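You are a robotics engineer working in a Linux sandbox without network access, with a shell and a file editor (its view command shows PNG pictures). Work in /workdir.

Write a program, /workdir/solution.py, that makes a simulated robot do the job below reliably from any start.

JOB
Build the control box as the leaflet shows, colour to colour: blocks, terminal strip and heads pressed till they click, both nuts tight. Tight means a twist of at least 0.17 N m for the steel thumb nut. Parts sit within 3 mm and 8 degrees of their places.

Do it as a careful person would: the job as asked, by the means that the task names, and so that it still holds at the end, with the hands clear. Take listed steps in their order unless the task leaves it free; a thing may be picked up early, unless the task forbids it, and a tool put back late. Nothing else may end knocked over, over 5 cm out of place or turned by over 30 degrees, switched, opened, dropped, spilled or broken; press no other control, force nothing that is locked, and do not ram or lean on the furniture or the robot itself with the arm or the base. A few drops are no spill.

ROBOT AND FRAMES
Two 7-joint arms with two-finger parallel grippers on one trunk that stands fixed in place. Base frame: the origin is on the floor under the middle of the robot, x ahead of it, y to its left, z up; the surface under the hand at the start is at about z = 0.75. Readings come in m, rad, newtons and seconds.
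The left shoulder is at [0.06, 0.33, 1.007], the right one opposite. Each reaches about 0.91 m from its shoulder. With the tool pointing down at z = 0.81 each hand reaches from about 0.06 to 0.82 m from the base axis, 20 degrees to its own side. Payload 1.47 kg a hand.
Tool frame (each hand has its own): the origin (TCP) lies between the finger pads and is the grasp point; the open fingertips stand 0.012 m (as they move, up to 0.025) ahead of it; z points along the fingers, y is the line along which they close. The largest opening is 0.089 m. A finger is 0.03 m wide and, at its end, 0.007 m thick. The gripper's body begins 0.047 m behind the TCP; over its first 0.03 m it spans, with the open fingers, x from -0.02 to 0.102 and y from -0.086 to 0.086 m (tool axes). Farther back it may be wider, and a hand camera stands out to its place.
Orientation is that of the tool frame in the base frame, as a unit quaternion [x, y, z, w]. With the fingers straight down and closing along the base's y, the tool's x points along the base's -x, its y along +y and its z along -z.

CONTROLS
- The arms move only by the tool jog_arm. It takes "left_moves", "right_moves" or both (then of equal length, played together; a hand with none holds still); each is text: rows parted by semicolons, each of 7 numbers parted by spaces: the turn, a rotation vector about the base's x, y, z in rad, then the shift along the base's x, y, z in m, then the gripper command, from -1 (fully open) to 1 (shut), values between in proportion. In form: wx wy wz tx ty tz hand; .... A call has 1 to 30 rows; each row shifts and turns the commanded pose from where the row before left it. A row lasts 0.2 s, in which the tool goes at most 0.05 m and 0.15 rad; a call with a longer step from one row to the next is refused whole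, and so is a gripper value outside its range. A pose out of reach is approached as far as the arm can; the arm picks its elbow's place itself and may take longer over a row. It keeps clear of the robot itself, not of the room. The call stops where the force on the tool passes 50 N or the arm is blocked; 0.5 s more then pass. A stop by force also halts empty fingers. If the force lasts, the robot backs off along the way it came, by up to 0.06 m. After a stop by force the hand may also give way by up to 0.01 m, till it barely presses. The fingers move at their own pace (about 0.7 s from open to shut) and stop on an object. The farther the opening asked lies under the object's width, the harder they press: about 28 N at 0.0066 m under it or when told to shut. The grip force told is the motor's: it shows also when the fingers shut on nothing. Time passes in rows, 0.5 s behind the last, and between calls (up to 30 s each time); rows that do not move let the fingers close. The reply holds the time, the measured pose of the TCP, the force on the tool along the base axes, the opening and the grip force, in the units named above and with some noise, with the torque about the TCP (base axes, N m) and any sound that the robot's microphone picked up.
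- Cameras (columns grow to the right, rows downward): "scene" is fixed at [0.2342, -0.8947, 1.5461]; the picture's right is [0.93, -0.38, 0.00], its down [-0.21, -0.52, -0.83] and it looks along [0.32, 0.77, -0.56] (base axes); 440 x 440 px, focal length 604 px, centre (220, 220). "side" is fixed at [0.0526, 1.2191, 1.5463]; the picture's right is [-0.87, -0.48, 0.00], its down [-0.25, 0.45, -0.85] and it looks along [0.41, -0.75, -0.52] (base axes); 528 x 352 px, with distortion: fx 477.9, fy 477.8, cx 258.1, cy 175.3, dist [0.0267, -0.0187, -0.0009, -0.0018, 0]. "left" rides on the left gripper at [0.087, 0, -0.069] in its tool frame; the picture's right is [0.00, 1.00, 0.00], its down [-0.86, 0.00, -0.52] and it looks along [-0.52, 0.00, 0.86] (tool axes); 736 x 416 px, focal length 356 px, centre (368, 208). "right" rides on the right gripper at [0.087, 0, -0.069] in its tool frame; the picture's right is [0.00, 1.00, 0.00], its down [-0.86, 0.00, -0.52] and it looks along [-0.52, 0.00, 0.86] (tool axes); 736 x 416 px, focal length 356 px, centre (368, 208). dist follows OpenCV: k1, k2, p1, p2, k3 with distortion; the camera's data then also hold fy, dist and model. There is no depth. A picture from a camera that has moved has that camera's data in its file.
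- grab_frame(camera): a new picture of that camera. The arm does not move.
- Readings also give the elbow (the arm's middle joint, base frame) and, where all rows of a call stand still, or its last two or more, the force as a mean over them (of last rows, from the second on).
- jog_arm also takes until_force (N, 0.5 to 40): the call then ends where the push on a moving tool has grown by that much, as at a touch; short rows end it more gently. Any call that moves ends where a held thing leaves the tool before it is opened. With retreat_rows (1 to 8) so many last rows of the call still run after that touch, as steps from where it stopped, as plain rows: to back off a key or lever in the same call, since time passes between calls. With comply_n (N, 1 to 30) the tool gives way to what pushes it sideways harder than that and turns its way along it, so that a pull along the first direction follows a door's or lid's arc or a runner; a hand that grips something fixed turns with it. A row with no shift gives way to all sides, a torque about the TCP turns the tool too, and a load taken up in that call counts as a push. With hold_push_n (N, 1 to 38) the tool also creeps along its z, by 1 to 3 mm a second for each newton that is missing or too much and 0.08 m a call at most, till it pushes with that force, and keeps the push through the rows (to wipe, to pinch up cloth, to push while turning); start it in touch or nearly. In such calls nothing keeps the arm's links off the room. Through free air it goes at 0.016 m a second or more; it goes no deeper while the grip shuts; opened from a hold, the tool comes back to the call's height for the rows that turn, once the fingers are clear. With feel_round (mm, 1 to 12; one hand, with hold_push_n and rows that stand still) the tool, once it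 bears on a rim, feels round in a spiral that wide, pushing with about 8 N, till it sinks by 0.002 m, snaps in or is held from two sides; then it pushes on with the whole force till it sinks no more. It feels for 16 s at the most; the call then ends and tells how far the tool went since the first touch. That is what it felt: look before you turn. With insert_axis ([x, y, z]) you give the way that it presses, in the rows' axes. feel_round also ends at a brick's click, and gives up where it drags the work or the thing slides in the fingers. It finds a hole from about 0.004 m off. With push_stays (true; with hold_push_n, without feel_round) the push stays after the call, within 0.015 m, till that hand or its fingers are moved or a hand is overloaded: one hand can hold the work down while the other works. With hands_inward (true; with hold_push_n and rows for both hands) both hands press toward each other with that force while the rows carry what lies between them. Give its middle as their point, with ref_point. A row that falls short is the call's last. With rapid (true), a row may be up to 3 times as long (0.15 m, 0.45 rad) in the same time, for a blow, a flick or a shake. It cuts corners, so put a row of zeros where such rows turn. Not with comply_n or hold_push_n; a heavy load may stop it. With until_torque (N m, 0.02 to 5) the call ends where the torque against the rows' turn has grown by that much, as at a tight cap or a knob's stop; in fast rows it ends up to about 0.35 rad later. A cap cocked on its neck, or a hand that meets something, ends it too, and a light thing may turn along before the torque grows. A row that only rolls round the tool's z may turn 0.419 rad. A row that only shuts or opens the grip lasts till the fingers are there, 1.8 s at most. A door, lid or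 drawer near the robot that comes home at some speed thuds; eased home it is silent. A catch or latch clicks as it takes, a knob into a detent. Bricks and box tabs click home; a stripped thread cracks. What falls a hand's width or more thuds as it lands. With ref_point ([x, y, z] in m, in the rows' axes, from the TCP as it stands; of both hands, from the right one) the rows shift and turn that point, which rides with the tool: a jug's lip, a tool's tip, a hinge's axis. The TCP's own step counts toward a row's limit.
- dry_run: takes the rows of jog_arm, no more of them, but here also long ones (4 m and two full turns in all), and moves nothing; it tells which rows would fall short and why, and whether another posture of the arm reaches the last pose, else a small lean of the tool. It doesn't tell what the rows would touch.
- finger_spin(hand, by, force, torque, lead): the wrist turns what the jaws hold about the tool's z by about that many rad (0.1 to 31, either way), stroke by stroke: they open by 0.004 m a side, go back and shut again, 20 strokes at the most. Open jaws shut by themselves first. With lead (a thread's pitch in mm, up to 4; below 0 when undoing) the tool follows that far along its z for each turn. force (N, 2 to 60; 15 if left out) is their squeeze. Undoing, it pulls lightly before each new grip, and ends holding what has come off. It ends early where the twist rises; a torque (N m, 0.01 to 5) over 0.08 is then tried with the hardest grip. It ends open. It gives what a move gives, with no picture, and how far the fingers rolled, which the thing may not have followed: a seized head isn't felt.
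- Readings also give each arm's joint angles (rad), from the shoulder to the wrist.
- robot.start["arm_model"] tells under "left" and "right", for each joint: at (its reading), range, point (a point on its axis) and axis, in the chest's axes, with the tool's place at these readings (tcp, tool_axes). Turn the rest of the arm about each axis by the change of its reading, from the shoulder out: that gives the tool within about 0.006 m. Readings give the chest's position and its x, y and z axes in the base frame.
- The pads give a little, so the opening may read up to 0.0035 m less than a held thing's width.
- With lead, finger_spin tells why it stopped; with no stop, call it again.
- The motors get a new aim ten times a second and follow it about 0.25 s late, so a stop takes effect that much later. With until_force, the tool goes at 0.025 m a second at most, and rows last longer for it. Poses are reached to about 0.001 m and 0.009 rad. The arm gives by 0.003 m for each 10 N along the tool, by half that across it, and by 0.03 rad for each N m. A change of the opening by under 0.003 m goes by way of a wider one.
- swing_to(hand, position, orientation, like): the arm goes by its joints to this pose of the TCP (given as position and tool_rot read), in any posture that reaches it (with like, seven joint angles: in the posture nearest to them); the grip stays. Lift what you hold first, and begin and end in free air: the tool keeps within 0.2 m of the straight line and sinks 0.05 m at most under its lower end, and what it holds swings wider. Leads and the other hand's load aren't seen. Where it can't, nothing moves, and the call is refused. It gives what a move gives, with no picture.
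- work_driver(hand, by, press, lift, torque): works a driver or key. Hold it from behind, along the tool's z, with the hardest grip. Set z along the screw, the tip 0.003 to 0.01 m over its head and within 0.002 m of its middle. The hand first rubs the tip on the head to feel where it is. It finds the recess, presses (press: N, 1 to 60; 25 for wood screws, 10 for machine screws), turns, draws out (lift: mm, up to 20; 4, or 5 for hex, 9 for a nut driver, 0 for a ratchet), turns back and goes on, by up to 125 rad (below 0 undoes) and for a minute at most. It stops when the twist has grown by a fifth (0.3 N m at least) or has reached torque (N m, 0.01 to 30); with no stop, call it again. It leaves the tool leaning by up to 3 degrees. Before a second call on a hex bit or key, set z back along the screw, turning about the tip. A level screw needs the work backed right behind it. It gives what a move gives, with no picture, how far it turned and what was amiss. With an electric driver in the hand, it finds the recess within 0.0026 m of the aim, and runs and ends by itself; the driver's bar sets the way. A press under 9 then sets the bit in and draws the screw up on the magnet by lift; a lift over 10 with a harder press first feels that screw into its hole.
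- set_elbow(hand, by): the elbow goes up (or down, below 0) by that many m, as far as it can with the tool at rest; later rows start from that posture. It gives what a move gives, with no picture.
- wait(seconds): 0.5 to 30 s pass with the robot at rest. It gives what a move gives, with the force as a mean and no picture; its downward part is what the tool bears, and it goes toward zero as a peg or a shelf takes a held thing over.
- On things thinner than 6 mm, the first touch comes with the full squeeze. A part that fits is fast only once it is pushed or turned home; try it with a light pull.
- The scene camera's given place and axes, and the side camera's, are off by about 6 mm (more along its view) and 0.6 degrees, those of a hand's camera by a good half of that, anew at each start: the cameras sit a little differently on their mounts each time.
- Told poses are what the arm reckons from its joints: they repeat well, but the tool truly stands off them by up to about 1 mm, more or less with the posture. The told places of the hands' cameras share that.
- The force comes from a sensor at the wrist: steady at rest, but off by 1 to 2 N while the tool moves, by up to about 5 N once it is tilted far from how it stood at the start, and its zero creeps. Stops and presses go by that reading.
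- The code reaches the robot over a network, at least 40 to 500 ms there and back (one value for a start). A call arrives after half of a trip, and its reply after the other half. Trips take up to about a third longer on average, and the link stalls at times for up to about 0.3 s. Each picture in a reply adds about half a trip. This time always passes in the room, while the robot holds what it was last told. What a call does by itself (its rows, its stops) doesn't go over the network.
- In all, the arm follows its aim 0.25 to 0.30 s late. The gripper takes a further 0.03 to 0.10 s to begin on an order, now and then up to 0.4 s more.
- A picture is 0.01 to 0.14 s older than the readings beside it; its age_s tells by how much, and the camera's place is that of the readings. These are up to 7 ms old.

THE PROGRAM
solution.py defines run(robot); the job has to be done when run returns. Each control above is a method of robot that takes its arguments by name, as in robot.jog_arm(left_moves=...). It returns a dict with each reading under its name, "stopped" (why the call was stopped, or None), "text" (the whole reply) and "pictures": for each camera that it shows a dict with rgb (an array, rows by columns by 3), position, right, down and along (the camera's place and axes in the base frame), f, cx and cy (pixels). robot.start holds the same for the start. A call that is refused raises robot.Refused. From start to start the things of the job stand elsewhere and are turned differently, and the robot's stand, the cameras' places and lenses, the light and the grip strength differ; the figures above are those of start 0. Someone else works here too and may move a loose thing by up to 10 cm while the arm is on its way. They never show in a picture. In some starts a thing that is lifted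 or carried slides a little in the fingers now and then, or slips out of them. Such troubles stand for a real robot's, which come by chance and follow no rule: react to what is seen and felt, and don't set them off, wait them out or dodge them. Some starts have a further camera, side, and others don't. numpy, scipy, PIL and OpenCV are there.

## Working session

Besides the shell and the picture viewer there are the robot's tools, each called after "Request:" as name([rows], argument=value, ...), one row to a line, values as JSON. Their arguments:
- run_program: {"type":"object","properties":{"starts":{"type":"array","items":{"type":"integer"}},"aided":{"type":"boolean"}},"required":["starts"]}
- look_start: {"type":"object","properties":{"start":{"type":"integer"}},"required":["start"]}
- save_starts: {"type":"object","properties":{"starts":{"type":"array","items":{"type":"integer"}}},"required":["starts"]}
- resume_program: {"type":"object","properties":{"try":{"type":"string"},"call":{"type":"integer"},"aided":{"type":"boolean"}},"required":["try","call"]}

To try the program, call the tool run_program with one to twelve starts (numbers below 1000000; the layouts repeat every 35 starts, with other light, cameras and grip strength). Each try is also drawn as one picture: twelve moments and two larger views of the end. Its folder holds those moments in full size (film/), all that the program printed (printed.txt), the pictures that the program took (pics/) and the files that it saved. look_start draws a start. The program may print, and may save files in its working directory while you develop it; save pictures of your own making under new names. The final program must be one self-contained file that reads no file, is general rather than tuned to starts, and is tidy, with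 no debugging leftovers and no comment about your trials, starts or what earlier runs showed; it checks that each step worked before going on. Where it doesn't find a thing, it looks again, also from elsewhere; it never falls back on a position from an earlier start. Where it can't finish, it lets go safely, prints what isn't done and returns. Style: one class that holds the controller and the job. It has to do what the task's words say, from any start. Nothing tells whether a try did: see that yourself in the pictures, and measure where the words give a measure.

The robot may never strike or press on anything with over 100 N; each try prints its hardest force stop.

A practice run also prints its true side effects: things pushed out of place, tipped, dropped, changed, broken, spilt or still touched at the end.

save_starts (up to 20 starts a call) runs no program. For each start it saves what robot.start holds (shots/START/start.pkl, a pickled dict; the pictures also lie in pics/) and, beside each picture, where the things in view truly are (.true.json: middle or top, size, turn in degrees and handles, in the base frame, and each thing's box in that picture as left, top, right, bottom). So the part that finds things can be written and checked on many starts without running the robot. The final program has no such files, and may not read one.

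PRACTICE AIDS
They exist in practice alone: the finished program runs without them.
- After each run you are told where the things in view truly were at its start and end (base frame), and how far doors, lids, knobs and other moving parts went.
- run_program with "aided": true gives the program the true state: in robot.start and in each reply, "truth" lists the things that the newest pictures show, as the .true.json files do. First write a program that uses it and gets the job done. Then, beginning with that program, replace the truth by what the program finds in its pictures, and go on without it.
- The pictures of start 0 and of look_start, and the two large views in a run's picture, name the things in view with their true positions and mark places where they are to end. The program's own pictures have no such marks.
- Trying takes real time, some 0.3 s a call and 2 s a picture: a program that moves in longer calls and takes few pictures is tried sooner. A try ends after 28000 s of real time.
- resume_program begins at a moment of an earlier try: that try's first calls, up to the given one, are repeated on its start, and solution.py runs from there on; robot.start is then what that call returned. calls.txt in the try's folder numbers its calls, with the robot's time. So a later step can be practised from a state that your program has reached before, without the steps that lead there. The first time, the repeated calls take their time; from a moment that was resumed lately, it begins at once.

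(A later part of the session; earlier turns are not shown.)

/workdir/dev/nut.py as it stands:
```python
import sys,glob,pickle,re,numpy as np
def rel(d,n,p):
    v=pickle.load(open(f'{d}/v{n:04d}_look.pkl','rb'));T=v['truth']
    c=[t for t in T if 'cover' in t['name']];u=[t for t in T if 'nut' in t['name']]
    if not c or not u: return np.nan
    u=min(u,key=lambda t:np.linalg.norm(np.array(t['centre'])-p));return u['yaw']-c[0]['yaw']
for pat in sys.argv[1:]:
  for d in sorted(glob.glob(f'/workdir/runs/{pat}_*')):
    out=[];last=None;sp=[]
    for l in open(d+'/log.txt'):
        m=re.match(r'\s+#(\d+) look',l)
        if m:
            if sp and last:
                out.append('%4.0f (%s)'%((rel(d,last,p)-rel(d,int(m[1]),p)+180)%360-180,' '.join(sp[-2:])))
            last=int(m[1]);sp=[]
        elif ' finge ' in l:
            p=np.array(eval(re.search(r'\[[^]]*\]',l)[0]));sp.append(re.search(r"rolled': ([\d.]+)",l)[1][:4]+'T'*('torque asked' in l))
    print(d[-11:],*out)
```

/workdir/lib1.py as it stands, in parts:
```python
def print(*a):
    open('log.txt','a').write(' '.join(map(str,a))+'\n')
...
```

Request:
run_program(starts=[312,313,314,315,316,317,318,319,320,321,322,323], aided=true)

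```text
start 312: the program ran to its end; ended at 1252 s after 661 calls; force stops 0; side effects: none; picture: runs/051_start312/film.png
truly, at the start (base frame, m): control box base middle [0.561, 0.068, 0.781], turned -87.0 degrees; cable gland middle [0.6, 0.38, 0.758], turned 105.0 degrees; control box cover middle [0.687, 0.353, 0.775], turned 103.0 degrees; button collar middle [0.477, -0.204, 0.755], turned 86.0 degrees; plunger middle [0.694, 0.067, 0.77], turned -142.0 degrees; button collar middle [0.622, -0.409, 0.755], turned -161.0 degrees; plunger middle [0.563, -0.36, 0.77], turned 147.0 degrees; button collar middle [0.644, -0.113, 0.755], turned -72.0 degrees; pilot lamp middle [0.482, -0.404, 0.77], turned 101.0 degrees; contact block middle [0.463, -0.019, 0.768], turned 116.0 degrees; contact block middle [0.59, 0.282, 0.768], turned -108.0 degrees; contact block middle [0.474, 0.069, 0.768], turned 119.0 degrees; terminal strip middle [0.503, 0.286, 0.766], turned -11.0 degrees; steel thumb nut middle [0.517, -0.136, 0.757], turned -134.0 degrees; steel thumb nut middle [0.588, -0.106, 0.757], turned 84.0 degrees; stop mushroom middle [0.644, 0.089, 0.767], turned -169.0 degrees
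truly, at the end (base frame, m): control box base middle [0.561, 0.068, 0.781], turned -87.0 degrees; cable gland middle [0.568, -0.061, 0.765], turned -87.0 degrees; control box cover middle [0.561, 0.068, 0.799], turned -87.0 degrees; button collar middle [0.559, 0.12, 0.809], turned 74.0 degrees; plunger middle [0.562, 0.068, 0.814], turned -94.0 degrees; button collar middle [0.564, 0.016, 0.809], turned -84.0 degrees; plunger middle [0.559, 0.12, 0.814], turned -167.0 degrees; button collar middle [0.561, 0.067, 0.809], turned -25.0 degrees; pilot lamp middle [0.563, 0.016, 0.814], turned 149.0 degrees; contact block middle [0.559, 0.12, 0.776], turned 93.0 degrees; contact block middle [0.564, 0.016, 0.776], turned 93.0 degrees; terminal strip middle [0.563, 0.042, 0.774], turned -88.0 degrees; steel thumb nut middle [0.557, 0.165, 0.811], turned -170.0 degrees; steel thumb nut middle [0.566, -0.029, 0.811], turned 47.0 degrees; stop mushroom middle [0.559, 0.12, 0.832], turned -151.0 degrees; start button head middle [0.561, 0.068, 0.828], turned 176.0 degrees
The control box is built.

start 313: the program ran to its end; ended at 1340 s after 654 calls; force stops 0; side effects: none; picture: runs/051_start313/film.png
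truly, at the start (base frame, m): control box base middle [0.579, -0.051, 0.781], turned -145.0 degrees; cable gland middle [0.521, 0.191, 0.758], turned 62.0 degrees; control box cover middle [0.655, 0.387, 0.775], turned 104.0 degrees; button collar middle [0.647, -0.248, 0.755], turned -36.0 degrees; plunger middle [0.55, -0.292, 0.77], turned -87.0 degrees; button collar middle [0.795, -0.274, 0.755], turned -5.0 degrees; plunger middle [0.397, -0.153, 0.77], turned -76.0 degrees; button collar middle [0.434, -0.205, 0.755], turned -11.0 degrees; pilot lamp middle [0.614, -0.394, 0.77], turned 174.0 degrees; contact block middle [0.384, -0.115, 0.768], turned -8.0 degrees; contact block middle [0.561, 0.327, 0.768], turned -121.0 degrees; contact block middle [0.369, 0.17, 0.768], turned 151.0 degrees; terminal strip middle [0.505, 0.287, 0.766], turned 99.0 degrees; steel thumb nut middle [0.341, -0.084, 0.757], turned 166.0 degrees; steel thumb nut middle [0.502, -0.221, 0.757], turned 169.0 degrees; stop mushroom middle [0.373, -0.397, 0.767], turned 16.0 degrees
truly, at the end (base frame, m): control box base middle [0.58, -0.051, 0.781], turned -145.0 degrees; cable gland middle [0.475, -0.125, 0.765], turned -145.0 degrees; control box cover middle [0.581, -0.051, 0.799], turned -145.0 degrees; button collar middle [0.623, -0.02, 0.809], turned -14.0 degrees; plunger middle [0.623, -0.02, 0.814], turned -65.0 degrees; button collar middle [0.539, -0.081, 0.809], turned 15.0 degrees; plunger middle [0.58, -0.051, 0.814], turned -66.0 degrees; button collar middle [0.581, -0.051, 0.809], turned 22.0 degrees; pilot lamp middle [0.538, -0.081, 0.814], turned -167.0 degrees; contact block middle [0.623, -0.021, 0.776], turned 35.0 degrees; contact block middle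 [0.58, -0.051, 0.776], turned -144.0 degrees; contact block middle [0.537, -0.081, 0.776], turned -145.0 degrees; terminal strip middle [0.559, -0.066, 0.774], turned -145.0 degrees; steel thumb nut middle [0.659, 0.005, 0.811], turned -149.0 degrees; steel thumb nut middle [0.501, -0.106, 0.811], turned 154.0 degrees; stop mushroom middle [0.623, -0.021, 0.832], turned 66.0 degrees
The control box is built.

start 314: the program ran to its end; ended at 1255 s after 667 calls; force stops 0; side effects: none; picture: runs/051_start314/film.png
truly, at the start (base frame, m): control box base middle [0.609, -0.017, 0.781], turned -162.0 degrees; cable gland middle [0.615, 0.161, 0.758], turned -170.0 degrees; control box cover middle [0.616, 0.374, 0.775], turned 34.0 degrees; button collar middle [0.384, -0.265, 0.755], turned -48.0 degrees; plunger middle [0.479, -0.24, 0.77], turned -30.0 degrees; button collar middle [0.715, -0.199, 0.755], turned -77.0 degrees; plunger middle [0.48, 0.082, 0.77], turned -24.0 degrees; button collar middle [0.625, -0.296, 0.755], turned 142.0 degrees; pilot lamp middle [0.386, -0.149, 0.77], turned -158.0 degrees; contact block middle [0.404, 0.01, 0.768], turned -157.0 degrees; contact block middle [0.424, 0.176, 0.768], turned 138.0 degrees; contact block middle [0.516, 0.196, 0.768], turned 48.0 degrees; terminal strip middle [0.455, 0.329, 0.766], turned -155.0 degrees; steel thumb nut middle [0.566, -0.211, 0.757], turned -32.0 degrees; steel thumb nut middle [0.509, -0.305, 0.757], turned 100.0 degrees; stop mushroom middle [0.843, -0.185, 0.767], turned 20.0 degrees
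truly, at the end (base frame, m): control box base middle [0.536, -0.035, 0.781], turned -160.0 degrees; cable gland middle [0.415, -0.08, 0.765], turned -160.0 degrees; control box cover middle [0.536, -0.035, 0.799], turned -159.0 degrees; button collar middle [0.536, -0.034, 0.809], turned -28.0 degrees; plunger middle [0.536, -0.035, 0.814], turned -8.0 degrees; button collar middle [0.487, -0.053, 0.809], turned -26.0 degrees; plunger middle [0.585, -0.016, 0.814], turned -34.0 degrees; pilot lamp middle [0.487, -0.053, 0.814], turned -153.0 degrees; contact block middle [0.585, -0.017, 0.776], turned -160.0 degrees; contact block middle [0.536, -0.035, 0.776], turned -160.0 degrees; contact block middle [0.487, -0.053, 0.776], turned 20.0 degrees; terminal strip middle [0.512, -0.044, 0.774], turned -159.0 degrees; steel thumb nut middle [0.627, -0.002, 0.811], turned -29.0 degrees; steel thumb nut middle [0.445, -0.069, 0.811], turned 102.0 degrees; stop mushroom middle [0.585, -0.017, 0.832], turned 46.0 degrees; start button head middle [0.486, -0.326, 0.765], turned -103.0 degrees
Stopped, as 'right_finger_gap'. Not done: start head, lamp lens.

start 315: the program ran to its end; ended at 1149 s after 668 calls; force stops 0; side effects: none; picture: runs/051_start315/film.png
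truly, at the start (base frame, m): control box base middle [0.61, 0.148, 0.781], turned -77.0 degrees; cable gland middle [0.573, 0.341, 0.758], turned 18.0 degrees; control box cover middle [0.712, 0.534, 0.775], turned 72.0 degrees; button collar middle [0.757, -0.134, 0.755], turned -125.0 degrees; plunger middle [0.541, -0.199, 0.77], turned 59.0 degrees; button collar middle [0.845, -0.118, 0.755], turned -17.0 degrees; plunger middle [0.429, -0.023, 0.77], turned 137.0 degrees; button collar middle [0.633, -0.23, 0.755], turned -132.0 degrees; pilot lamp middle [0.621, -0.137, 0.77], turned 174.0 degrees; contact block middle [0.703, 0.164, 0.768], turned 158.0 degrees; contact block middle [0.471, 0.113, 0.768], turned 69.0 degrees; contact block middle [0.754, 0.208, 0.768], turned -116.0 degrees; terminal strip middle [0.718, 0.349, 0.766], turned 101.0 degrees; steel thumb nut middle [0.485, 0.215, 0.757], turned -161.0 degrees; steel thumb nut middle [0.589, -0.043, 0.757], turned 30.0 degrees; stop mushroom middle [0.495, -0.091, 0.767], turned 85.0 degrees
truly, at the end (base frame, m): control box base middle [0.61, 0.147, 0.781], turned -76.0 degrees; cable gland middle [0.641, 0.022, 0.765], turned -76.0 degrees; control box cover middle [0.61, 0.147, 0.799], turned -76.0 degrees; button collar middle [0.598, 0.197, 0.809], turned -65.0 degrees; plunger middle [0.611, 0.146, 0.814], turned 86.0 degrees; button collar middle [0.623, 0.096, 0.809], turned 40.0 degrees; plunger middle [0.598, 0.197, 0.814], turned 166.0 degrees; button collar middle [0.611, 0.147, 0.809], turned -59.0 degrees; pilot lamp middle [0.623, 0.096, 0.814], turned 127.0 degrees; contact block middle [0.598, 0.198, 0.776], turned 104.0 degrees; contact block middle [0.61, 0.147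, 0.776], turned 103.0 degrees; contact block middle [0.623, 0.097, 0.776], turned 104.0 degrees; terminal strip middle [0.616, 0.122, 0.774], turned 104.0 degrees; steel thumb nut middle [0.633, 0.053, 0.811], turned -171.0 degrees; steel thumb nut middle [0.587, 0.241, 0.811], turned 5.0 degrees; stop mushroom middle [0.598, 0.197, 0.832], turned 114.0 degrees
The control box is built.

start 316: the program ran to its end; ended at 1795 s after 886 calls; force stops 0; side effects: none; picture: runs/051_start316/film.png
truly, at the start (base frame, m): control box base middle [0.73, 0.28, 0.781], turned 14.0 degrees; cable gland middle [0.53, 0.475, 0.758], turned -170.0 degrees; control box cover middle [0.734, 0.422, 0.775], turned -14.0 degrees; button collar middle [0.678, -0.069, 0.755], turned 20.0 degrees; plunger middle [0.634, 0.169, 0.77], turned -17.0 degrees; button collar middle [0.642, 0.084, 0.755], turned 84.0 degrees; plunger middle [0.808, -0.29, 0.77], turned -124.0 degrees; button collar middle [0.674, -0.166, 0.755], turned 42.0 degrees; pilot lamp middle [0.802, 0.049, 0.77], turned -16.0 degrees; contact block middle [0.559, 0.34, 0.768], turned -75.0 degrees; contact block middle [0.812, 0.128, 0.768], turned 162.0 degrees; contact block middle [0.528, 0.408, 0.768], turned 56.0 degrees; terminal strip middle [0.53, 0.16, 0.766], turned 50.0 degrees; steel thumb nut middle [0.735, 0.07, 0.757], turned 23.0 degrees; steel thumb nut middle [0.496, 0.207, 0.757], turned 12.0 degrees; stop mushroom middle [0.565, 0.05, 0.767], turned -7.0 degrees
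truly, at the end (base frame, m): control box base middle [0.586, 0.613, 0.781], turned -41.0 degrees; cable gland middle [0.684, 0.529, 0.765], turned -41.0 degrees; control box cover middle [0.587, 0.614, 0.799], turned -41.0 degrees; button collar middle [0.587, 0.614, 0.809], turned 39.0 degrees; plunger middle [0.547, 0.648, 0.814], turned 31.0 degrees; button collar middle [0.548, 0.649, 0.809], turned 67.0 degrees; plunger middle [0.586, 0.614, 0.814], turned -56.0 degrees; button collar middle [0.626, 0.581, 0.809], turned 65.0 degrees; pilot lamp middle [0.626, 0.58, 0.814], turned 39.0 degrees; contact block middle [0.547, 0.647, 0.776], turned -41.0 degrees; contact block middle [0.586, 0.613, 0.776], turned 139.0 degrees; contact block middle [0.626, 0.579, 0.776], turned -41.0 degrees; terminal strip middle [0.606, 0.596, 0.774], turned -41.0 degrees; steel thumb nut middle [0.513, 0.677, 0.811], turned 11.0 degrees; steel thumb nut middle [0.66, 0.55, 0.811], turned -88.0 degrees; stop mushroom middle [0.547, 0.648, 0.832], turned 57.0 degrees
Trying again, as the thumb nut slipped out of the fingers.
Trying again, as the collar slipped out of the fingers.
The control box is built.

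start 317: the program ran to its end; ended at 1102 s after 644 calls; force stops 0; side effects: none; picture: runs/051_start317/film.png
truly, at the start (base frame, m): control box base middle [0.542, -0.048, 0.781], turned 87.0 degrees; cable gland middle [0.522, 0.109, 0.758], turned 76.0 degrees; control box cover middle [0.567, 0.424, 0.775], turned -155.0 degrees; button collar middle [0.662, -0.298, 0.755], turned -117.0 degrees; plunger middle [0.404, -0.126, 0.77], turned -57.0 degrees; button collar middle [0.656, -0.112, 0.755], turned -163.0 degrees; plunger middle [0.379, -0.198, 0.77], turned 152.0 degrees; button collar middle [0.449, -0.009, 0.755], turned 14.0 degrees; pilot lamp middle [0.543, -0.256, 0.77], turned -71.0 degrees; contact block middle [0.598, 0.192, 0.768], turned -15.0 degrees; contact block middle [0.514, 0.252, 0.768], turned -148.0 degrees; contact block middle [0.674, 0.241, 0.768], turned -123.0 degrees; terminal strip middle [0.376, -0.003, 0.766], turned 50.0 degrees; steel thumb nut middle [0.739, -0.161, 0.757], turned 125.0 degrees; steel thumb nut middle [0.432, 0.104, 0.757], turned 22.0 degrees; stop mushroom middle [0.442, -0.31, 0.767], turned -11.0 degrees
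truly, at the end (base frame, m): control box base middle [0.541, -0.049, 0.781], turned 87.0 degrees; cable gland middle [0.549, 0.08, 0.765], turned 87.0 degrees; control box cover middle [0.541, -0.049, 0.799], turned 86.0 degrees; button collar middle [0.542, -0.049, 0.809], turned -60.0 degrees; plunger middle [0.538, -0.101, 0.814], turned -60.0 degrees; button collar middle [0.538, -0.101, 0.809], turned -122.0 degrees; plunger middle [0.542, -0.049, 0.814], turned 150.0 degrees; button collar middle [0.545, 0.003, 0.809], turned -80.0 degrees; contact block middle [0.538, -0.101, 0.776], turned -93.0 degrees; contact block middle [0.541, -0.049, 0.776], turned -94.0 degrees; contact block middle [0.544, 0.003, 0.776], turned 87.0 degrees; terminal strip middle [0.543, -0.023, 0.774], turned 87.0 degrees; steel thumb nut middle [0.547, 0.048, 0.811], turned -170.0 degrees; steel thumb nut middle [0.536, -0.146, 0.811], turned -37.0 degrees; stop mushroom middle [0.538, -0.101, 0.832], turned 16.0 degrees; start button head middle [0.541, -0.049, 0.828], turned -17.0 degrees
The control box is built.

start 318: the program ran to its end; ended at 1155 s after 644 calls; force stops 0; side effects: none; picture: runs/051_start318/film.png
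truly, at the start (base frame, m): control box base middle [0.412, -0.157, 0.781], turned -99.0 degrees; cable gland middle [0.519, 0.143, 0.758], turned 2.0 degrees; control box cover middle [0.673, 0.242, 0.775], turned 87.0 degrees; button collar middle [0.519, -0.26, 0.755], turned -165.0 degrees; plunger middle [0.6, -0.104, 0.77], turned 169.0 degrees; button collar middle [0.508, -0.141, 0.755], turned 25.0 degrees; plunger middle [0.42, 0.029, 0.77], turned -8.0 degrees; button collar middle [0.646, -0.353, 0.755], turned -16.0 degrees; pilot lamp middle [0.603, 0.01, 0.77], turned -160.0 degrees; contact block middle [0.509, -0.076, 0.768], turned -91.0 degrees; contact block middle [0.418, 0.357, 0.768], turned -90.0 degrees; contact block middle [0.49, 0.259, 0.768], turned 87.0 degrees; terminal strip middle [0.441, 0.266, 0.766], turned -50.0 degrees; steel thumb nut middle [0.558, 0.057, 0.757], turned 106.0 degrees; steel thumb nut middle [0.645, -0.197, 0.757], turned -7.0 degrees; stop mushroom middle [0.67, -0.067, 0.767], turned -17.0 degrees
truly, at the end (base frame, m): control box base middle [0.41, -0.156, 0.781], turned -99.0 degrees; cable gland middle [0.39, -0.284, 0.765], turned -99.0 degrees; control box cover middle [0.411, -0.156, 0.799], turned -99.0 degrees; button collar middle [0.411, -0.156, 0.809], turned -129.0 degrees; plunger middle [0.41, -0.156, 0.814], turned 163.0 degrees; button collar middle [0.402, -0.207, 0.809], turned 61.0 degrees; plunger middle [0.419, -0.105, 0.814], turned -20.0 degrees; button collar middle [0.42, -0.104, 0.809], turned 35.0 degrees; pilot lamp middle [0.402, -0.207, 0.814], turned -168.0 degrees; contact block middle [0.419, -0.105, 0.776], turned -99.0 degrees; contact block middle [0.41, -0.156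, 0.776], turned -99.0 degrees; contact block middle [0.402, -0.208, 0.776], turned 80.0 degrees; terminal strip middle [0.406, -0.182, 0.774], turned -99.0 degrees; steel thumb nut middle [0.426, -0.06, 0.811], turned 45.0 degrees; steel thumb nut middle [0.395, -0.252, 0.811], turned 8.0 degrees; stop mushroom middle [0.419, -0.105, 0.832], turned -11.0 degrees
The control box is built.

start 319: the program ran to its end; ended at 1174 s after 662 calls; force stops 0; side effects: none; picture: runs/051_start319/film.png
truly, at the start (base frame, m): control box base middle [0.6, 0.141, 0.781], turned -162.0 degrees; cable gland middle [0.605, 0.351, 0.758], turned -111.0 degrees; control box cover middle [0.761, 0.372, 0.775], turned 94.0 degrees; button collar middle [0.684, 0.019, 0.755], turned 18.0 degrees; plunger middle [0.69, -0.034, 0.77], turned -101.0 degrees; button collar middle [0.665, -0.276, 0.755], turned -37.0 degrees; plunger middle [0.478, 0.027, 0.77], turned 9.0 degrees; button collar middle [0.525, -0.188, 0.755], turned -94.0 degrees; pilot lamp middle [0.77, -0.06, 0.77], turned -92.0 degrees; contact block middle [0.541, 0.244, 0.768], turned -152.0 degrees; contact block middle [0.479, 0.517, 0.768], turned 11.0 degrees; contact block middle [0.515, 0.405, 0.768], turned 52.0 degrees; terminal strip middle [0.673, 0.277, 0.766], turned 62.0 degrees; steel thumb nut middle [0.458, -0.102, 0.757], turned 43.0 degrees; steel thumb nut middle [0.738, -0.131, 0.757], turned -99.0 degrees; stop mushroom middle [0.623, -0.124, 0.767], turned -94.0 degrees
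truly, at the end (base frame, m): control box base middle [0.602, 0.142, 0.781], turned -162.0 degrees; cable gland middle [0.479, 0.102, 0.765], turned -162.0 degrees; control box cover middle [0.602, 0.141, 0.799], turned -162.0 degrees; button collar middle [0.603, 0.141, 0.809], turned 51.0 degrees; plunger middle [0.602, 0.141, 0.814], turned -101.0 degrees; button collar middle [0.553, 0.125, 0.809], turned 11.0 degrees; button collar middle [0.652, 0.157, 0.809], turned -60.0 degrees; pilot lamp middle [0.552, 0.125, 0.814], turned -58.0 degrees; contact block middle [0.602, 0.142, 0.776], turned -162.0 degrees; contact block middle [0.552, 0.126, 0.776], turned 19.0 degrees; steel thumb nut middle [0.694, 0.172, 0.811], turned 38.0 degrees; steel thumb nut middle [0.51, 0.111, 0.811], turned -98.0 degrees; stop mushroom middle [0.651, 0.158, 0.832], turned -60.0 degrees; start button head middle [0.602, 0.141, 0.828], turned -130.0 degrees; lamp lens middle [0.553, 0.125, 0.832], turned 59.0 degrees
The control box is built.

start 320: the program ran to its end; ended at 1131 s after 668 calls; force stops 0; side effects: none; picture: runs/051_start320/film.png
truly, at the start (base frame, m): control box base middle [0.467, 0.101, 0.781], turned 92.0 degrees; cable gland middle [0.465, 0.348, 0.758], turned -111.0 degrees; control box cover middle [0.586, 0.34, 0.775], turned -101.0 degrees; button collar middle [0.65, -0.033, 0.755], turned -77.0 degrees; plunger middle [0.631, -0.187, 0.77], turned 97.0 degrees; button collar middle [0.36, 0.034, 0.755], turned -122.0 degrees; plunger middle [0.34, -0.144, 0.77], turned -45.0 degrees; button collar middle [0.684, -0.134, 0.755], turned 128.0 degrees; pilot lamp middle [0.402, 0.117, 0.77], turned 1.0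 degrees; contact block middle [0.438, 0.277, 0.768], turned 18.0 degrees; contact block middle [0.449, 0.513, 0.768], turned -86.0 degrees; contact block middle [0.453, 0.402, 0.768], turned -174.0 degrees; terminal strip middle [0.358, 0.161, 0.766], turned -131.0 degrees; steel thumb nut middle [0.474, -0.087, 0.757], turned -47.0 degrees; steel thumb nut middle [0.487, -0.178, 0.757], turned -41.0 degrees; stop mushroom middle [0.679, 0.155, 0.767], turned -2.0 degrees
truly, at the end (base frame, m): control box base middle [0.466, 0.099, 0.781], turned 92.0 degrees; cable gland middle [0.461, 0.228, 0.765], turned 92.0 degrees; control box cover middle [0.466, 0.098, 0.799], turned 92.0 degrees; button collar middle [0.468, 0.046, 0.809], turned -104.0 degrees; plunger middle [0.468, 0.046, 0.814], turned 126.0 degrees; button collar middle [0.464, 0.15, 0.809], turned 165.0 degrees; plunger middle [0.466, 0.098, 0.814], turned -30.0 degrees; button collar middle [0.466, 0.098, 0.809], turned 174.0 degrees; pilot lamp middle [0.464, 0.15, 0.814], turned 36.0 degrees; contact block middle [0.468, 0.047, 0.776], turned -88.0 degrees; contact block middle [0.466, 0.099, 0.776], turned -88.0 degrees; contact block middle [0.464, 0.151, 0.776], turned 92.0 degrees; terminal strip middle [0.465, 0.125, 0.774], turned -88.0 degrees; steel thumb nut middle [0.462, 0.196, 0.811], turned -69.0 degrees; steel thumb nut middle [0.47, 0.002, 0.811], turned -74.0 degrees; stop mushroom middle [0.468, 0.046, 0.832], turned 90.0 degrees
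The control box is built.

start 321: the program ran to its end; ended at 1333 s after 697 calls; force stops 0; side effects: none; picture: runs/051_start321/film.png
truly, at the start (base frame, m): control box base middle [0.682, 0.024, 0.781], turned 86.0 degrees; cable gland middle [0.485, 0.028, 0.758], turned -20.0 degrees; control box cover middle [0.747, 0.369, 0.775], turned -79.0 degrees; button collar middle [0.496, -0.126, 0.755], turned 60.0 degrees; plunger middle [0.546, -0.166, 0.77], turned -86.0 degrees; button collar middle [0.765, -0.257, 0.755], turned 153.0 degrees; plunger middle [0.725, -0.313, 0.77], turned 175.0 degrees; button collar middle [0.638, -0.42, 0.755], turned 66.0 degrees; pilot lamp middle [0.602, -0.252, 0.77], turned 75.0 degrees; contact block middle [0.665, 0.365, 0.768], turned -87.0 degrees; contact block middle [0.635, 0.306, 0.768], turned 20.0 degrees; contact block middle [0.604, 0.17, 0.768], turned 91.0 degrees; terminal strip middle [0.836, -0.023, 0.766], turned -118.0 degrees; steel thumb nut middle [0.564, 0.04, 0.757], turned 11.0 degrees; steel thumb nut middle [0.927, -0.322, 0.757], turned -104.0 degrees; stop mushroom middle [0.622, -0.161, 0.767], turned 173.0 degrees
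truly, at the end (base frame, m): control box base middle [0.683, 0.022, 0.781], turned 85.0 degrees; cable gland middle [0.694, 0.151, 0.765], turned 85.0 degrees; control box cover middle [0.683, 0.022, 0.799], turned 85.0 degrees; button collar middle [0.684, 0.022, 0.809], turned 40.0 degrees; plunger middle [0.684, 0.022, 0.814], turned -57.0 degrees; button collar middle [0.688, 0.075, 0.809], turned -151.0 degrees; plunger middle [0.679, -0.029, 0.814], turned -164.0 degrees; button collar middle [0.679, -0.03, 0.809], turned 136.0 degrees; pilot lamp middle [0.687, 0.074, 0.814], turned 86.0 degrees; contact block middle [0.679, -0.03, 0.776], turned -95.0 degrees; contact block middle [0.683, 0.022, 0.776], turned 85.0 degrees; contact block middle [0.687, 0.074, 0.776], turned 86.0 degrees; terminal strip middle [0.685, 0.048, 0.774], turned -95.0 degrees; steel thumb nut middle [0.675, -0.074, 0.811], turned -10.0 degrees; steel thumb nut middle [0.691, 0.119, 0.811], turned -120.0 degrees; stop mushroom middle [0.679, -0.03, 0.832], turned -177.0 degrees
The control box is built.

start 322: the program ran to its end; ended at 1308 s after 652 calls; force stops 0; side effects: none; picture: runs/051_start322/film.png
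truly, at the start (base frame, m): control box base middle [0.4, 0.148, 0.781], turned -98.0 degrees; cable gland middle [0.457, 0.374, 0.758], turned -96.0 degrees; control box cover middle [0.73, 0.337, 0.775], turned -98.0 degrees; button collar middle [0.511, 0.26, 0.755], turned -53.0 degrees; plunger middle [0.447, -0.071, 0.77], turned -133.0 degrees; button collar middle [0.615, 0.118, 0.755], turned 128.0 degrees; plunger middle [0.57, 0.279, 0.77], turned 26.0 degrees; button collar middle [0.46, -0.197, 0.755], turned 164.0 degrees; pilot lamp middle [0.646, 0.037, 0.77], turned -30.0 degrees; contact block middle [0.536, 0.094, 0.768], turned 164.0 degrees; contact block middle [0.533, 0.183, 0.768], turned -107.0 degrees; contact block middle [0.515, 0.358, 0.768], turned 152.0 degrees; terminal strip middle [0.605, 0.488, 0.766], turned 80.0 degrees; steel thumb nut middle [0.484, 0.005, 0.757], turned 19.0 degrees; steel thumb nut middle [0.649, -0.086, 0.757], turned 108.0 degrees; stop mushroom middle [0.559, -0.159, 0.767], turned 150.0 degrees
truly, at the end (base frame, m): control box base middle [0.4, 0.147, 0.781], turned -98.0 degrees; cable gland middle [0.383, 0.019, 0.765], turned -98.0 degrees; control box cover middle [0.401, 0.146, 0.799], turned -98.0 degrees; button collar middle [0.402, 0.146, 0.809], turned -106.0 degrees; plunger middle [0.408, 0.198, 0.814], turned -109.0 degrees; button collar middle [0.394, 0.094, 0.809], turned 74.0 degrees; plunger middle [0.401, 0.146, 0.814], turned 4.0 degrees; button collar middle [0.408, 0.198, 0.809], turned -158.0 degrees; pilot lamp middle [0.394, 0.095, 0.814], turned -38.0 degrees; contact block middle [0.407, 0.198, 0.776], turned -98.0 degrees; contact block middle [0.4, 0.147, 0.776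], turned -98.0 degrees; contact block middle [0.393, 0.095, 0.776], turned 82.0 degrees; terminal strip middle [0.397, 0.121, 0.774], turned -97.0 degrees; steel thumb nut middle [0.413, 0.243, 0.811], turned -43.0 degrees; steel thumb nut middle [0.387, 0.051, 0.811], turned 107.0 degrees; stop mushroom middle [0.408, 0.198, 0.832], turned 172.0 degrees
The control box is built.

start 323: the program ran to its end; ended at 1229 s after 670 calls; force stops 0; side effects: none; picture: runs/051_start323/film.png
truly, at the start (base frame, m): control box base middle [0.544, -0.104, 0.781], turned 73.0 degrees; cable gland middle [0.385, 0.267, 0.758], turned 39.0 degrees; control box cover middle [0.68, 0.171, 0.775], turned -86.0 degrees; button collar middle [0.586, 0.086, 0.755], turned 118.0 degrees; plunger middle [0.411, -0.128, 0.77], turned 88.0 degrees; button collar middle [0.437, -0.329, 0.755], turned -128.0 degrees; plunger middle [0.639, -0.211, 0.77], turned 26.0 degrees; button collar middle [0.691, -0.19, 0.755], turned 153.0 degrees; pilot lamp middle [0.491, -0.39, 0.77], turned -153.0 degrees; contact block middle [0.404, 0.158, 0.768], turned 158.0 degrees; contact block middle [0.557, 0.181, 0.768], turned 167.0 degrees; contact block middle [0.331, 0.234, 0.768], turned -156.0 degrees; terminal strip middle [0.487, 0.118, 0.766], turned 54.0 degrees; steel thumb nut middle [0.723, -0.041, 0.757], turned 91.0 degrees; steel thumb nut middle [0.541, -0.522, 0.757], turned -96.0 degrees; stop mushroom middle [0.596, -0.455, 0.767], turned 145.0 degrees
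truly, at the end (base frame, m): control box base middle [0.544, -0.104, 0.781], turned 73.0 degrees; cable gland middle [0.582, 0.019, 0.765], turned 73.0 degrees; control box cover middle [0.544, -0.105, 0.799], turned 73.0 degrees; button collar middle [0.544, -0.104, 0.809], turned 117.0 degrees; plunger middle [0.529, -0.154, 0.814], turned 84.0 degrees; button collar middle [0.529, -0.154, 0.809], turned -85.0 degrees; plunger middle [0.544, -0.105, 0.814], turned 39.0 degrees; button collar middle [0.56, -0.054, 0.809], turned 121.0 degrees; pilot lamp middle [0.559, -0.055, 0.814], turned -108.0 degrees; contact block middle [0.529, -0.154, 0.776], turned -107.0 degrees; contact block middle [0.544, -0.104, 0.776], turned -107.0 degrees; contact block middle [0.56, -0.054, 0.776], turned 73.0 degrees; terminal strip middle [0.552, -0.079, 0.774], turned 73.0 degrees; steel thumb nut middle [0.573, -0.011, 0.811], turned -54.0 degrees; steel thumb nut middle [0.515, -0.197, 0.811], turned -58.0 degrees; stop mushroom middle [0.529, -0.154, 0.832], turned 172.0 degrees
The control box is built.
```

```bash
cd /workdir && cp dev/solution_049.py solution.py; tail -22 runs/051_start314/log.txt | cut -c1-260; tail -12 runs/051_start314/calls.txt; python dev/nut2.py 051 | awk '{print}' | cut -c1-100
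```

```text
    #653 look 
    ~ locate cover sup 0.87 n 221 (0.5361 -0.0348 0.7738 y-159.4 t0.1) d [ 0.9 -1.8  0.6  0.  -0.2 -0.2] ERR [-0.1 -0.1 -0.2] tilt 0
    ~ confirm mushroom head sup 0.88 n 116 (0.5846 -0.0165 0.8155 y-159.4 t0.5) d [ 6.9  0.2  0.  -0.1  0.1  0.7] ERR [ 0.1 -0.6  0.5] tilt 0
== start head x0  #653 t 1222 cpu 65
  pick start head right (0.4749 -0.1465 0.7500 y-0.0 t0.0) cost 0.19 lean 0.00 open 45 w 31 -> 
      #654 jog_a r  t 1224.0 [0.5855, -0.0157, 0.8863] F [-0.4, 0.7, -0.2] gap 0.0455 q 0.2 0.6 0.4 1.5 -0.3 1.1 0.1  
      #655 jog_a r  t 1228.0 [0.4753, -0.1465, 0.8862] F [-0.7, 0.8, -0.2] gap 0.0455 q 0.2 0.0 0.2 2.2 -0.0 0.9 1.2  
    #657 look 
    ~ locate start head sup 0.71 n 94 (0.4747 -0.1478 0.7501 y-0.0 t0.0) d [-0.  -0.1  0.  -0.2 -1.3  0.1] 
    ~ locate cover sup 0.89 n 190 (0.5365 -0.0348 0.7736 y-159.2 t0.1) d [-0.4 -1.   2.3  0.4 -0.  -0.4] ERR [-0.2 -0.4 -0.4] tilt 0
      #658 jog_a r 5 t 1234.8 [0.4749, -0.1483, 0.8031] F [-0.5, 1.0, -0.4] gap 0.0455 q 0.2 0.2 0.2 2.3 -0.1 0.6 1.3  
      #659 jog_a r 5 t 1236.8 [0.4747, -0.1478, 0.782] F [-0.4, 0.7, -0.4] gap 0.0455 q 0.2 0.3 0.2 2.3 -0.1 0.6 1.3  
      #660 jog_a r  t 1238.3 [0.4749, -0.1476, 0.783] F [-0.6, 0.7, -0.1] gap 0.0315 q 0.2 0.3 0.2 2.3 -0.1 0.6 1.3  
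      #661 jog_a r  t 1243.2 [0.5043, -0.0582, 0.8952] F [-0.8, 1.2, -0.7] gap 0.0315 q 0.2 0.3 0.4 2.0 -0.1 0.9 0.0  
!! SETBACK #663 in insert KeyError('right_finger_gap')
      #664 jog_a r 3 t 1246.8 [0.5039, -0.0576, 0.8668] F [-0.4, 1.3, -0.3] gap 0.0315 q 0.2 0.3 0.4 2.0 -0.1 0.9 0.0 stopped in row 8 (right hand): TOUCH 
  * #665 moved head [0.446, -0.23, 0.766] y-40 t92
      #665 jog_a r  t 1248.2 [0.5039, -0.0576, 0.8668] F [-0.6, 1.3, -0.5] gap 0.0387 q 0.2 0.3 0.4 2.0 -0.1 0.9 0.0  
  * #666 moved head [0.486, -0.326, 0.765] y-103 t89
      #666 jog_a r  t 1253.7 [0.3393, -0.6817, 1.0769] F [-0.5, 1.1, -0.5] gap 0.0387 q -0.5 -0.1 -0.4 1.8 -0.0 1.4 0.0  
      #667 swing r  t 1255.0 [0.34, -0.6826, 1.0771] F [-0.6, 1.2, -0.6] gap 0.0387 q -0.7 -0.1 -0.1 1.8 -0.0 1.4 0.0  
END t 1255.0 cpu 66.488105103
656 1229.2 s wait
657 1229.3 s grab_frame
658 1234.8 s jog_arm
659 1236.8 s jog_arm
660 1238.3 s jog_arm
661 1243.2 s jog_arm
662 1244.3 s wait
663 1244.5 s grab_frame
664 1246.8 s jog_arm
665 1248.2 s jog_arm
666 1253.7 s jog_arm
667 1255.0 s swing_to
051 312 207   23 3 -0.4 F1,-1T | 3 -0.4 F1,-1T |  -0.4 F1,-1
051 312 331   24 3 0.2 F1,0T | 3 0.2 F1,0T |  0.1 F0,-1
051 313 207   22 3 0.4 F1,-0T | 3 0.4 F1,-0T |  0.2 F1,-2
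051 313 336   20 3 -0.3 F0,0T | 3 -0.3 F0,0T |  -0.7 F5,3
051 314 222   19 3 -0.1 F0,-0T | 3 -0.1 F1,-0T |  -0.5 F1,-0
051 314 353   20 3 -0.0 F1,0T | 3 -0.0 F0,0T |  -0.5 F2,-2
051 315 208   24 3 0.0 F0,0T | 3 0.0 F0,0T |  0.0 F1,-0
051 315 332   25 3 -0.2 F1,0T | 3 -0.3 F1,0T |  -0.5 F2,1
051 316 262   21 3 -0.3 F1,-0T | 3 -0.3 F1,0T |  -0.5 F1,-1
051 316 495   22 3 0.1 F1,-0T | 3 0.1 F1,0T |  -0.1 F3,-0
051 317 207   25 3 -0.4 F1,0T | 3 -0.4 F1,1T |  -0.8 F4,0
051 317 332   21 3 -0.1 F1,-0T | 3 -0.1 F1,0T |  -0.5 F4,1
051 318 207   21 3 0.5 F1,0T | 3 0.5 F1,0T |  -0.0 F3,-0
051 318 328   22 3 -0.2 F0,0T | 3 -0.2 F1,-0T |  -1.2 F1,-4
051 319 208   39 3 -0.2 F1,-3T | 3 -0.4 F1,0T |  -0.7 F2,0
051 319 333   34 3 -0.5 F1,-4T | 3 -0.4 F0,0T |  -0.7 F3,1
051 320 215   21 3 0.1 F0,0T | 3 0.1 F0,1T |  -0.3 F1,-0
051 320 338   24 3 -0.1 F1,1T | 3 -0.1 F1,1T |  -0.2 F2,0
051 321 222   19 3 -0.4 F0,0T | 3 -0.4 F0,0T |  -1.2 F4,-2
051 321 357   21 3 1.5 F0,0T | 12 -0.7 F3,2 | 8 -0.7 F3,4 | 3 -0.7 F2,0T |  -1.1 F4,2
051 322 205   24 3 2.3 F0,0T | 12 0.1 F0,3 | 8 0.1 F2,8 | 3 0.1 F1,0T |  0.0 F2,1
051 322 333   24 3 -0.2 F0,2T | 3 -0.2 F0,2T |  -0.6 F1,-0
051 323 220   20 3 0.0 F0,1T | 3 0.0 F0,0T |  -0.4 F0,-2
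051 323 357   21 3 -0.0 F1,0T | 3 -0.0 F1,0T |  -0.2 F3,1
```

```bash
cd /workdir && cat > solution.py <<'E'
def run(robot):
    print(robot.start["text"][:1500])
    print([k for k in robot.start])
E
```

```text
(no output)
```

Request:
resume_program(try="051_start314", call=662)

```text
start 314: the program ran to its end; ended at 1244 s after 0 calls; force stops 0; side effects: box head green is still touched; picture: runs/052_start314/film.png
truly, at the start (base frame, m): control box base middle [0.609, -0.017, 0.781], turned -162.0 degrees; cable gland middle [0.615, 0.161, 0.758], turned -170.0 degrees; control box cover middle [0.616, 0.374, 0.775], turned 34.0 degrees; button collar middle [0.384, -0.265, 0.755], turned -48.0 degrees; plunger middle [0.479, -0.24, 0.77], turned -30.0 degrees; button collar middle [0.715, -0.199, 0.755], turned -77.0 degrees; plunger middle [0.48, 0.082, 0.77], turned -24.0 degrees; button collar middle [0.625, -0.296, 0.755], turned 142.0 degrees; pilot lamp middle [0.386, -0.149, 0.77], turned -158.0 degrees; contact block middle [0.404, 0.01, 0.768], turned -157.0 degrees; contact block middle [0.424, 0.176, 0.768], turned 138.0 degrees; contact block middle [0.516, 0.196, 0.768], turned 48.0 degrees; terminal strip middle [0.455, 0.329, 0.766], turned -155.0 degrees; steel thumb nut middle [0.566, -0.211, 0.757], turned -32.0 degrees; steel thumb nut middle [0.509, -0.305, 0.757], turned 100.0 degrees; stop mushroom middle [0.843, -0.185, 0.767], turned 20.0 degrees
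truly, at the end (base frame, m): control box base middle [0.536, -0.035, 0.781], turned -160.0 degrees; cable gland middle [0.415, -0.08, 0.765], turned -160.0 degrees; control box cover middle [0.536, -0.035, 0.799], turned -159.0 degrees; button collar middle [0.536, -0.034, 0.809], turned -28.0 degrees; plunger middle [0.536, -0.035, 0.814], turned -8.0 degrees; button collar middle [0.487, -0.053, 0.809], turned -27.0 degrees; plunger middle [0.585, -0.016, 0.814], turned -34.0 degrees; button collar middle [0.585, -0.016, 0.809], turned 178.0 degrees; pilot lamp middle [0.487, -0.053, 0.814], turned -153.0 degrees; contact block middle [0.585, -0.017, 0.776], turned -160.0 degrees; contact block middle [0.536, -0.035, 0.776], turned -160.0 degrees; contact block middle [0.487, -0.053, 0.776], turned 20.0 degrees; terminal strip middle [0.512, -0.044, 0.774], turned -159.0 degrees; steel thumb nut middle [0.627, -0.002, 0.811], turned -29.0 degrees; steel thumb nut middle [0.445, -0.069, 0.811], turned 102.0 degrees; stop mushroom middle [0.585, -0.017, 0.832], turned 46.0 degrees
t: 1244.3
left_position: [0.3396, 0.6826, 1.0771]
left_tool_rot: [0.901, 0.434, 0.002, 0.002]
left_ft_force: [-0.4, 0.0, 0.7]
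left_mean force: [-0.4, 0.04, 0.47]
left_torque: [0.0, -0.05, -0.02]
left_finger_gap: 0.0645
left_finger_force: 0.1
left_joint angles: [-0.888, -0.099, -0.014, 1.836, 0.003, 1.403, -0.003]
left_elbow: [0.0741, 0.3479, 1.3038]
right_position: [0.5041, -0.0582, 0.8953]
right_tool_rot: [0.953, 0.304, 0.002, -0.001]
right_ft_force: [-0.7, 1.2, -0.6]
right_mean force: [-0.68, 1.26, -0.69]
right_torque: [-0.17, -0.13, 0.0]
right_finger_gap: 0.0315
right_finger_force: 20.7
right_joint angles: [0.213, 0.255, 0.36, 1.955, -0.11, 0.946, 0.009]
right_elbow: [0.1749, -0.286, 1.2781]
chest position: [0.0001, -0.0001, 1.0071]
chest axes: [[1.0, 0.0, 0.0], [0.0, 1.0, 0.0], [0.0, 0.0, 1.0]]
['stopped', 'text', 't', 'left_position', 'left_tool_rot', 'left_ft_force', 'left_mean force', 'left_torque', 'left_finger_gap', 'left_finger_force', 'left_joint angles', 'left_elbow', 'right_position', 'right_tool_rot', 'right_ft_force', 'right_mean force', 'right_torque', 'right_finger_gap', 'right_finger_force', 'right_joint angles', 'right_elbow', 'chest position', 'chest axes', 'pictures', 'arm_model']
```

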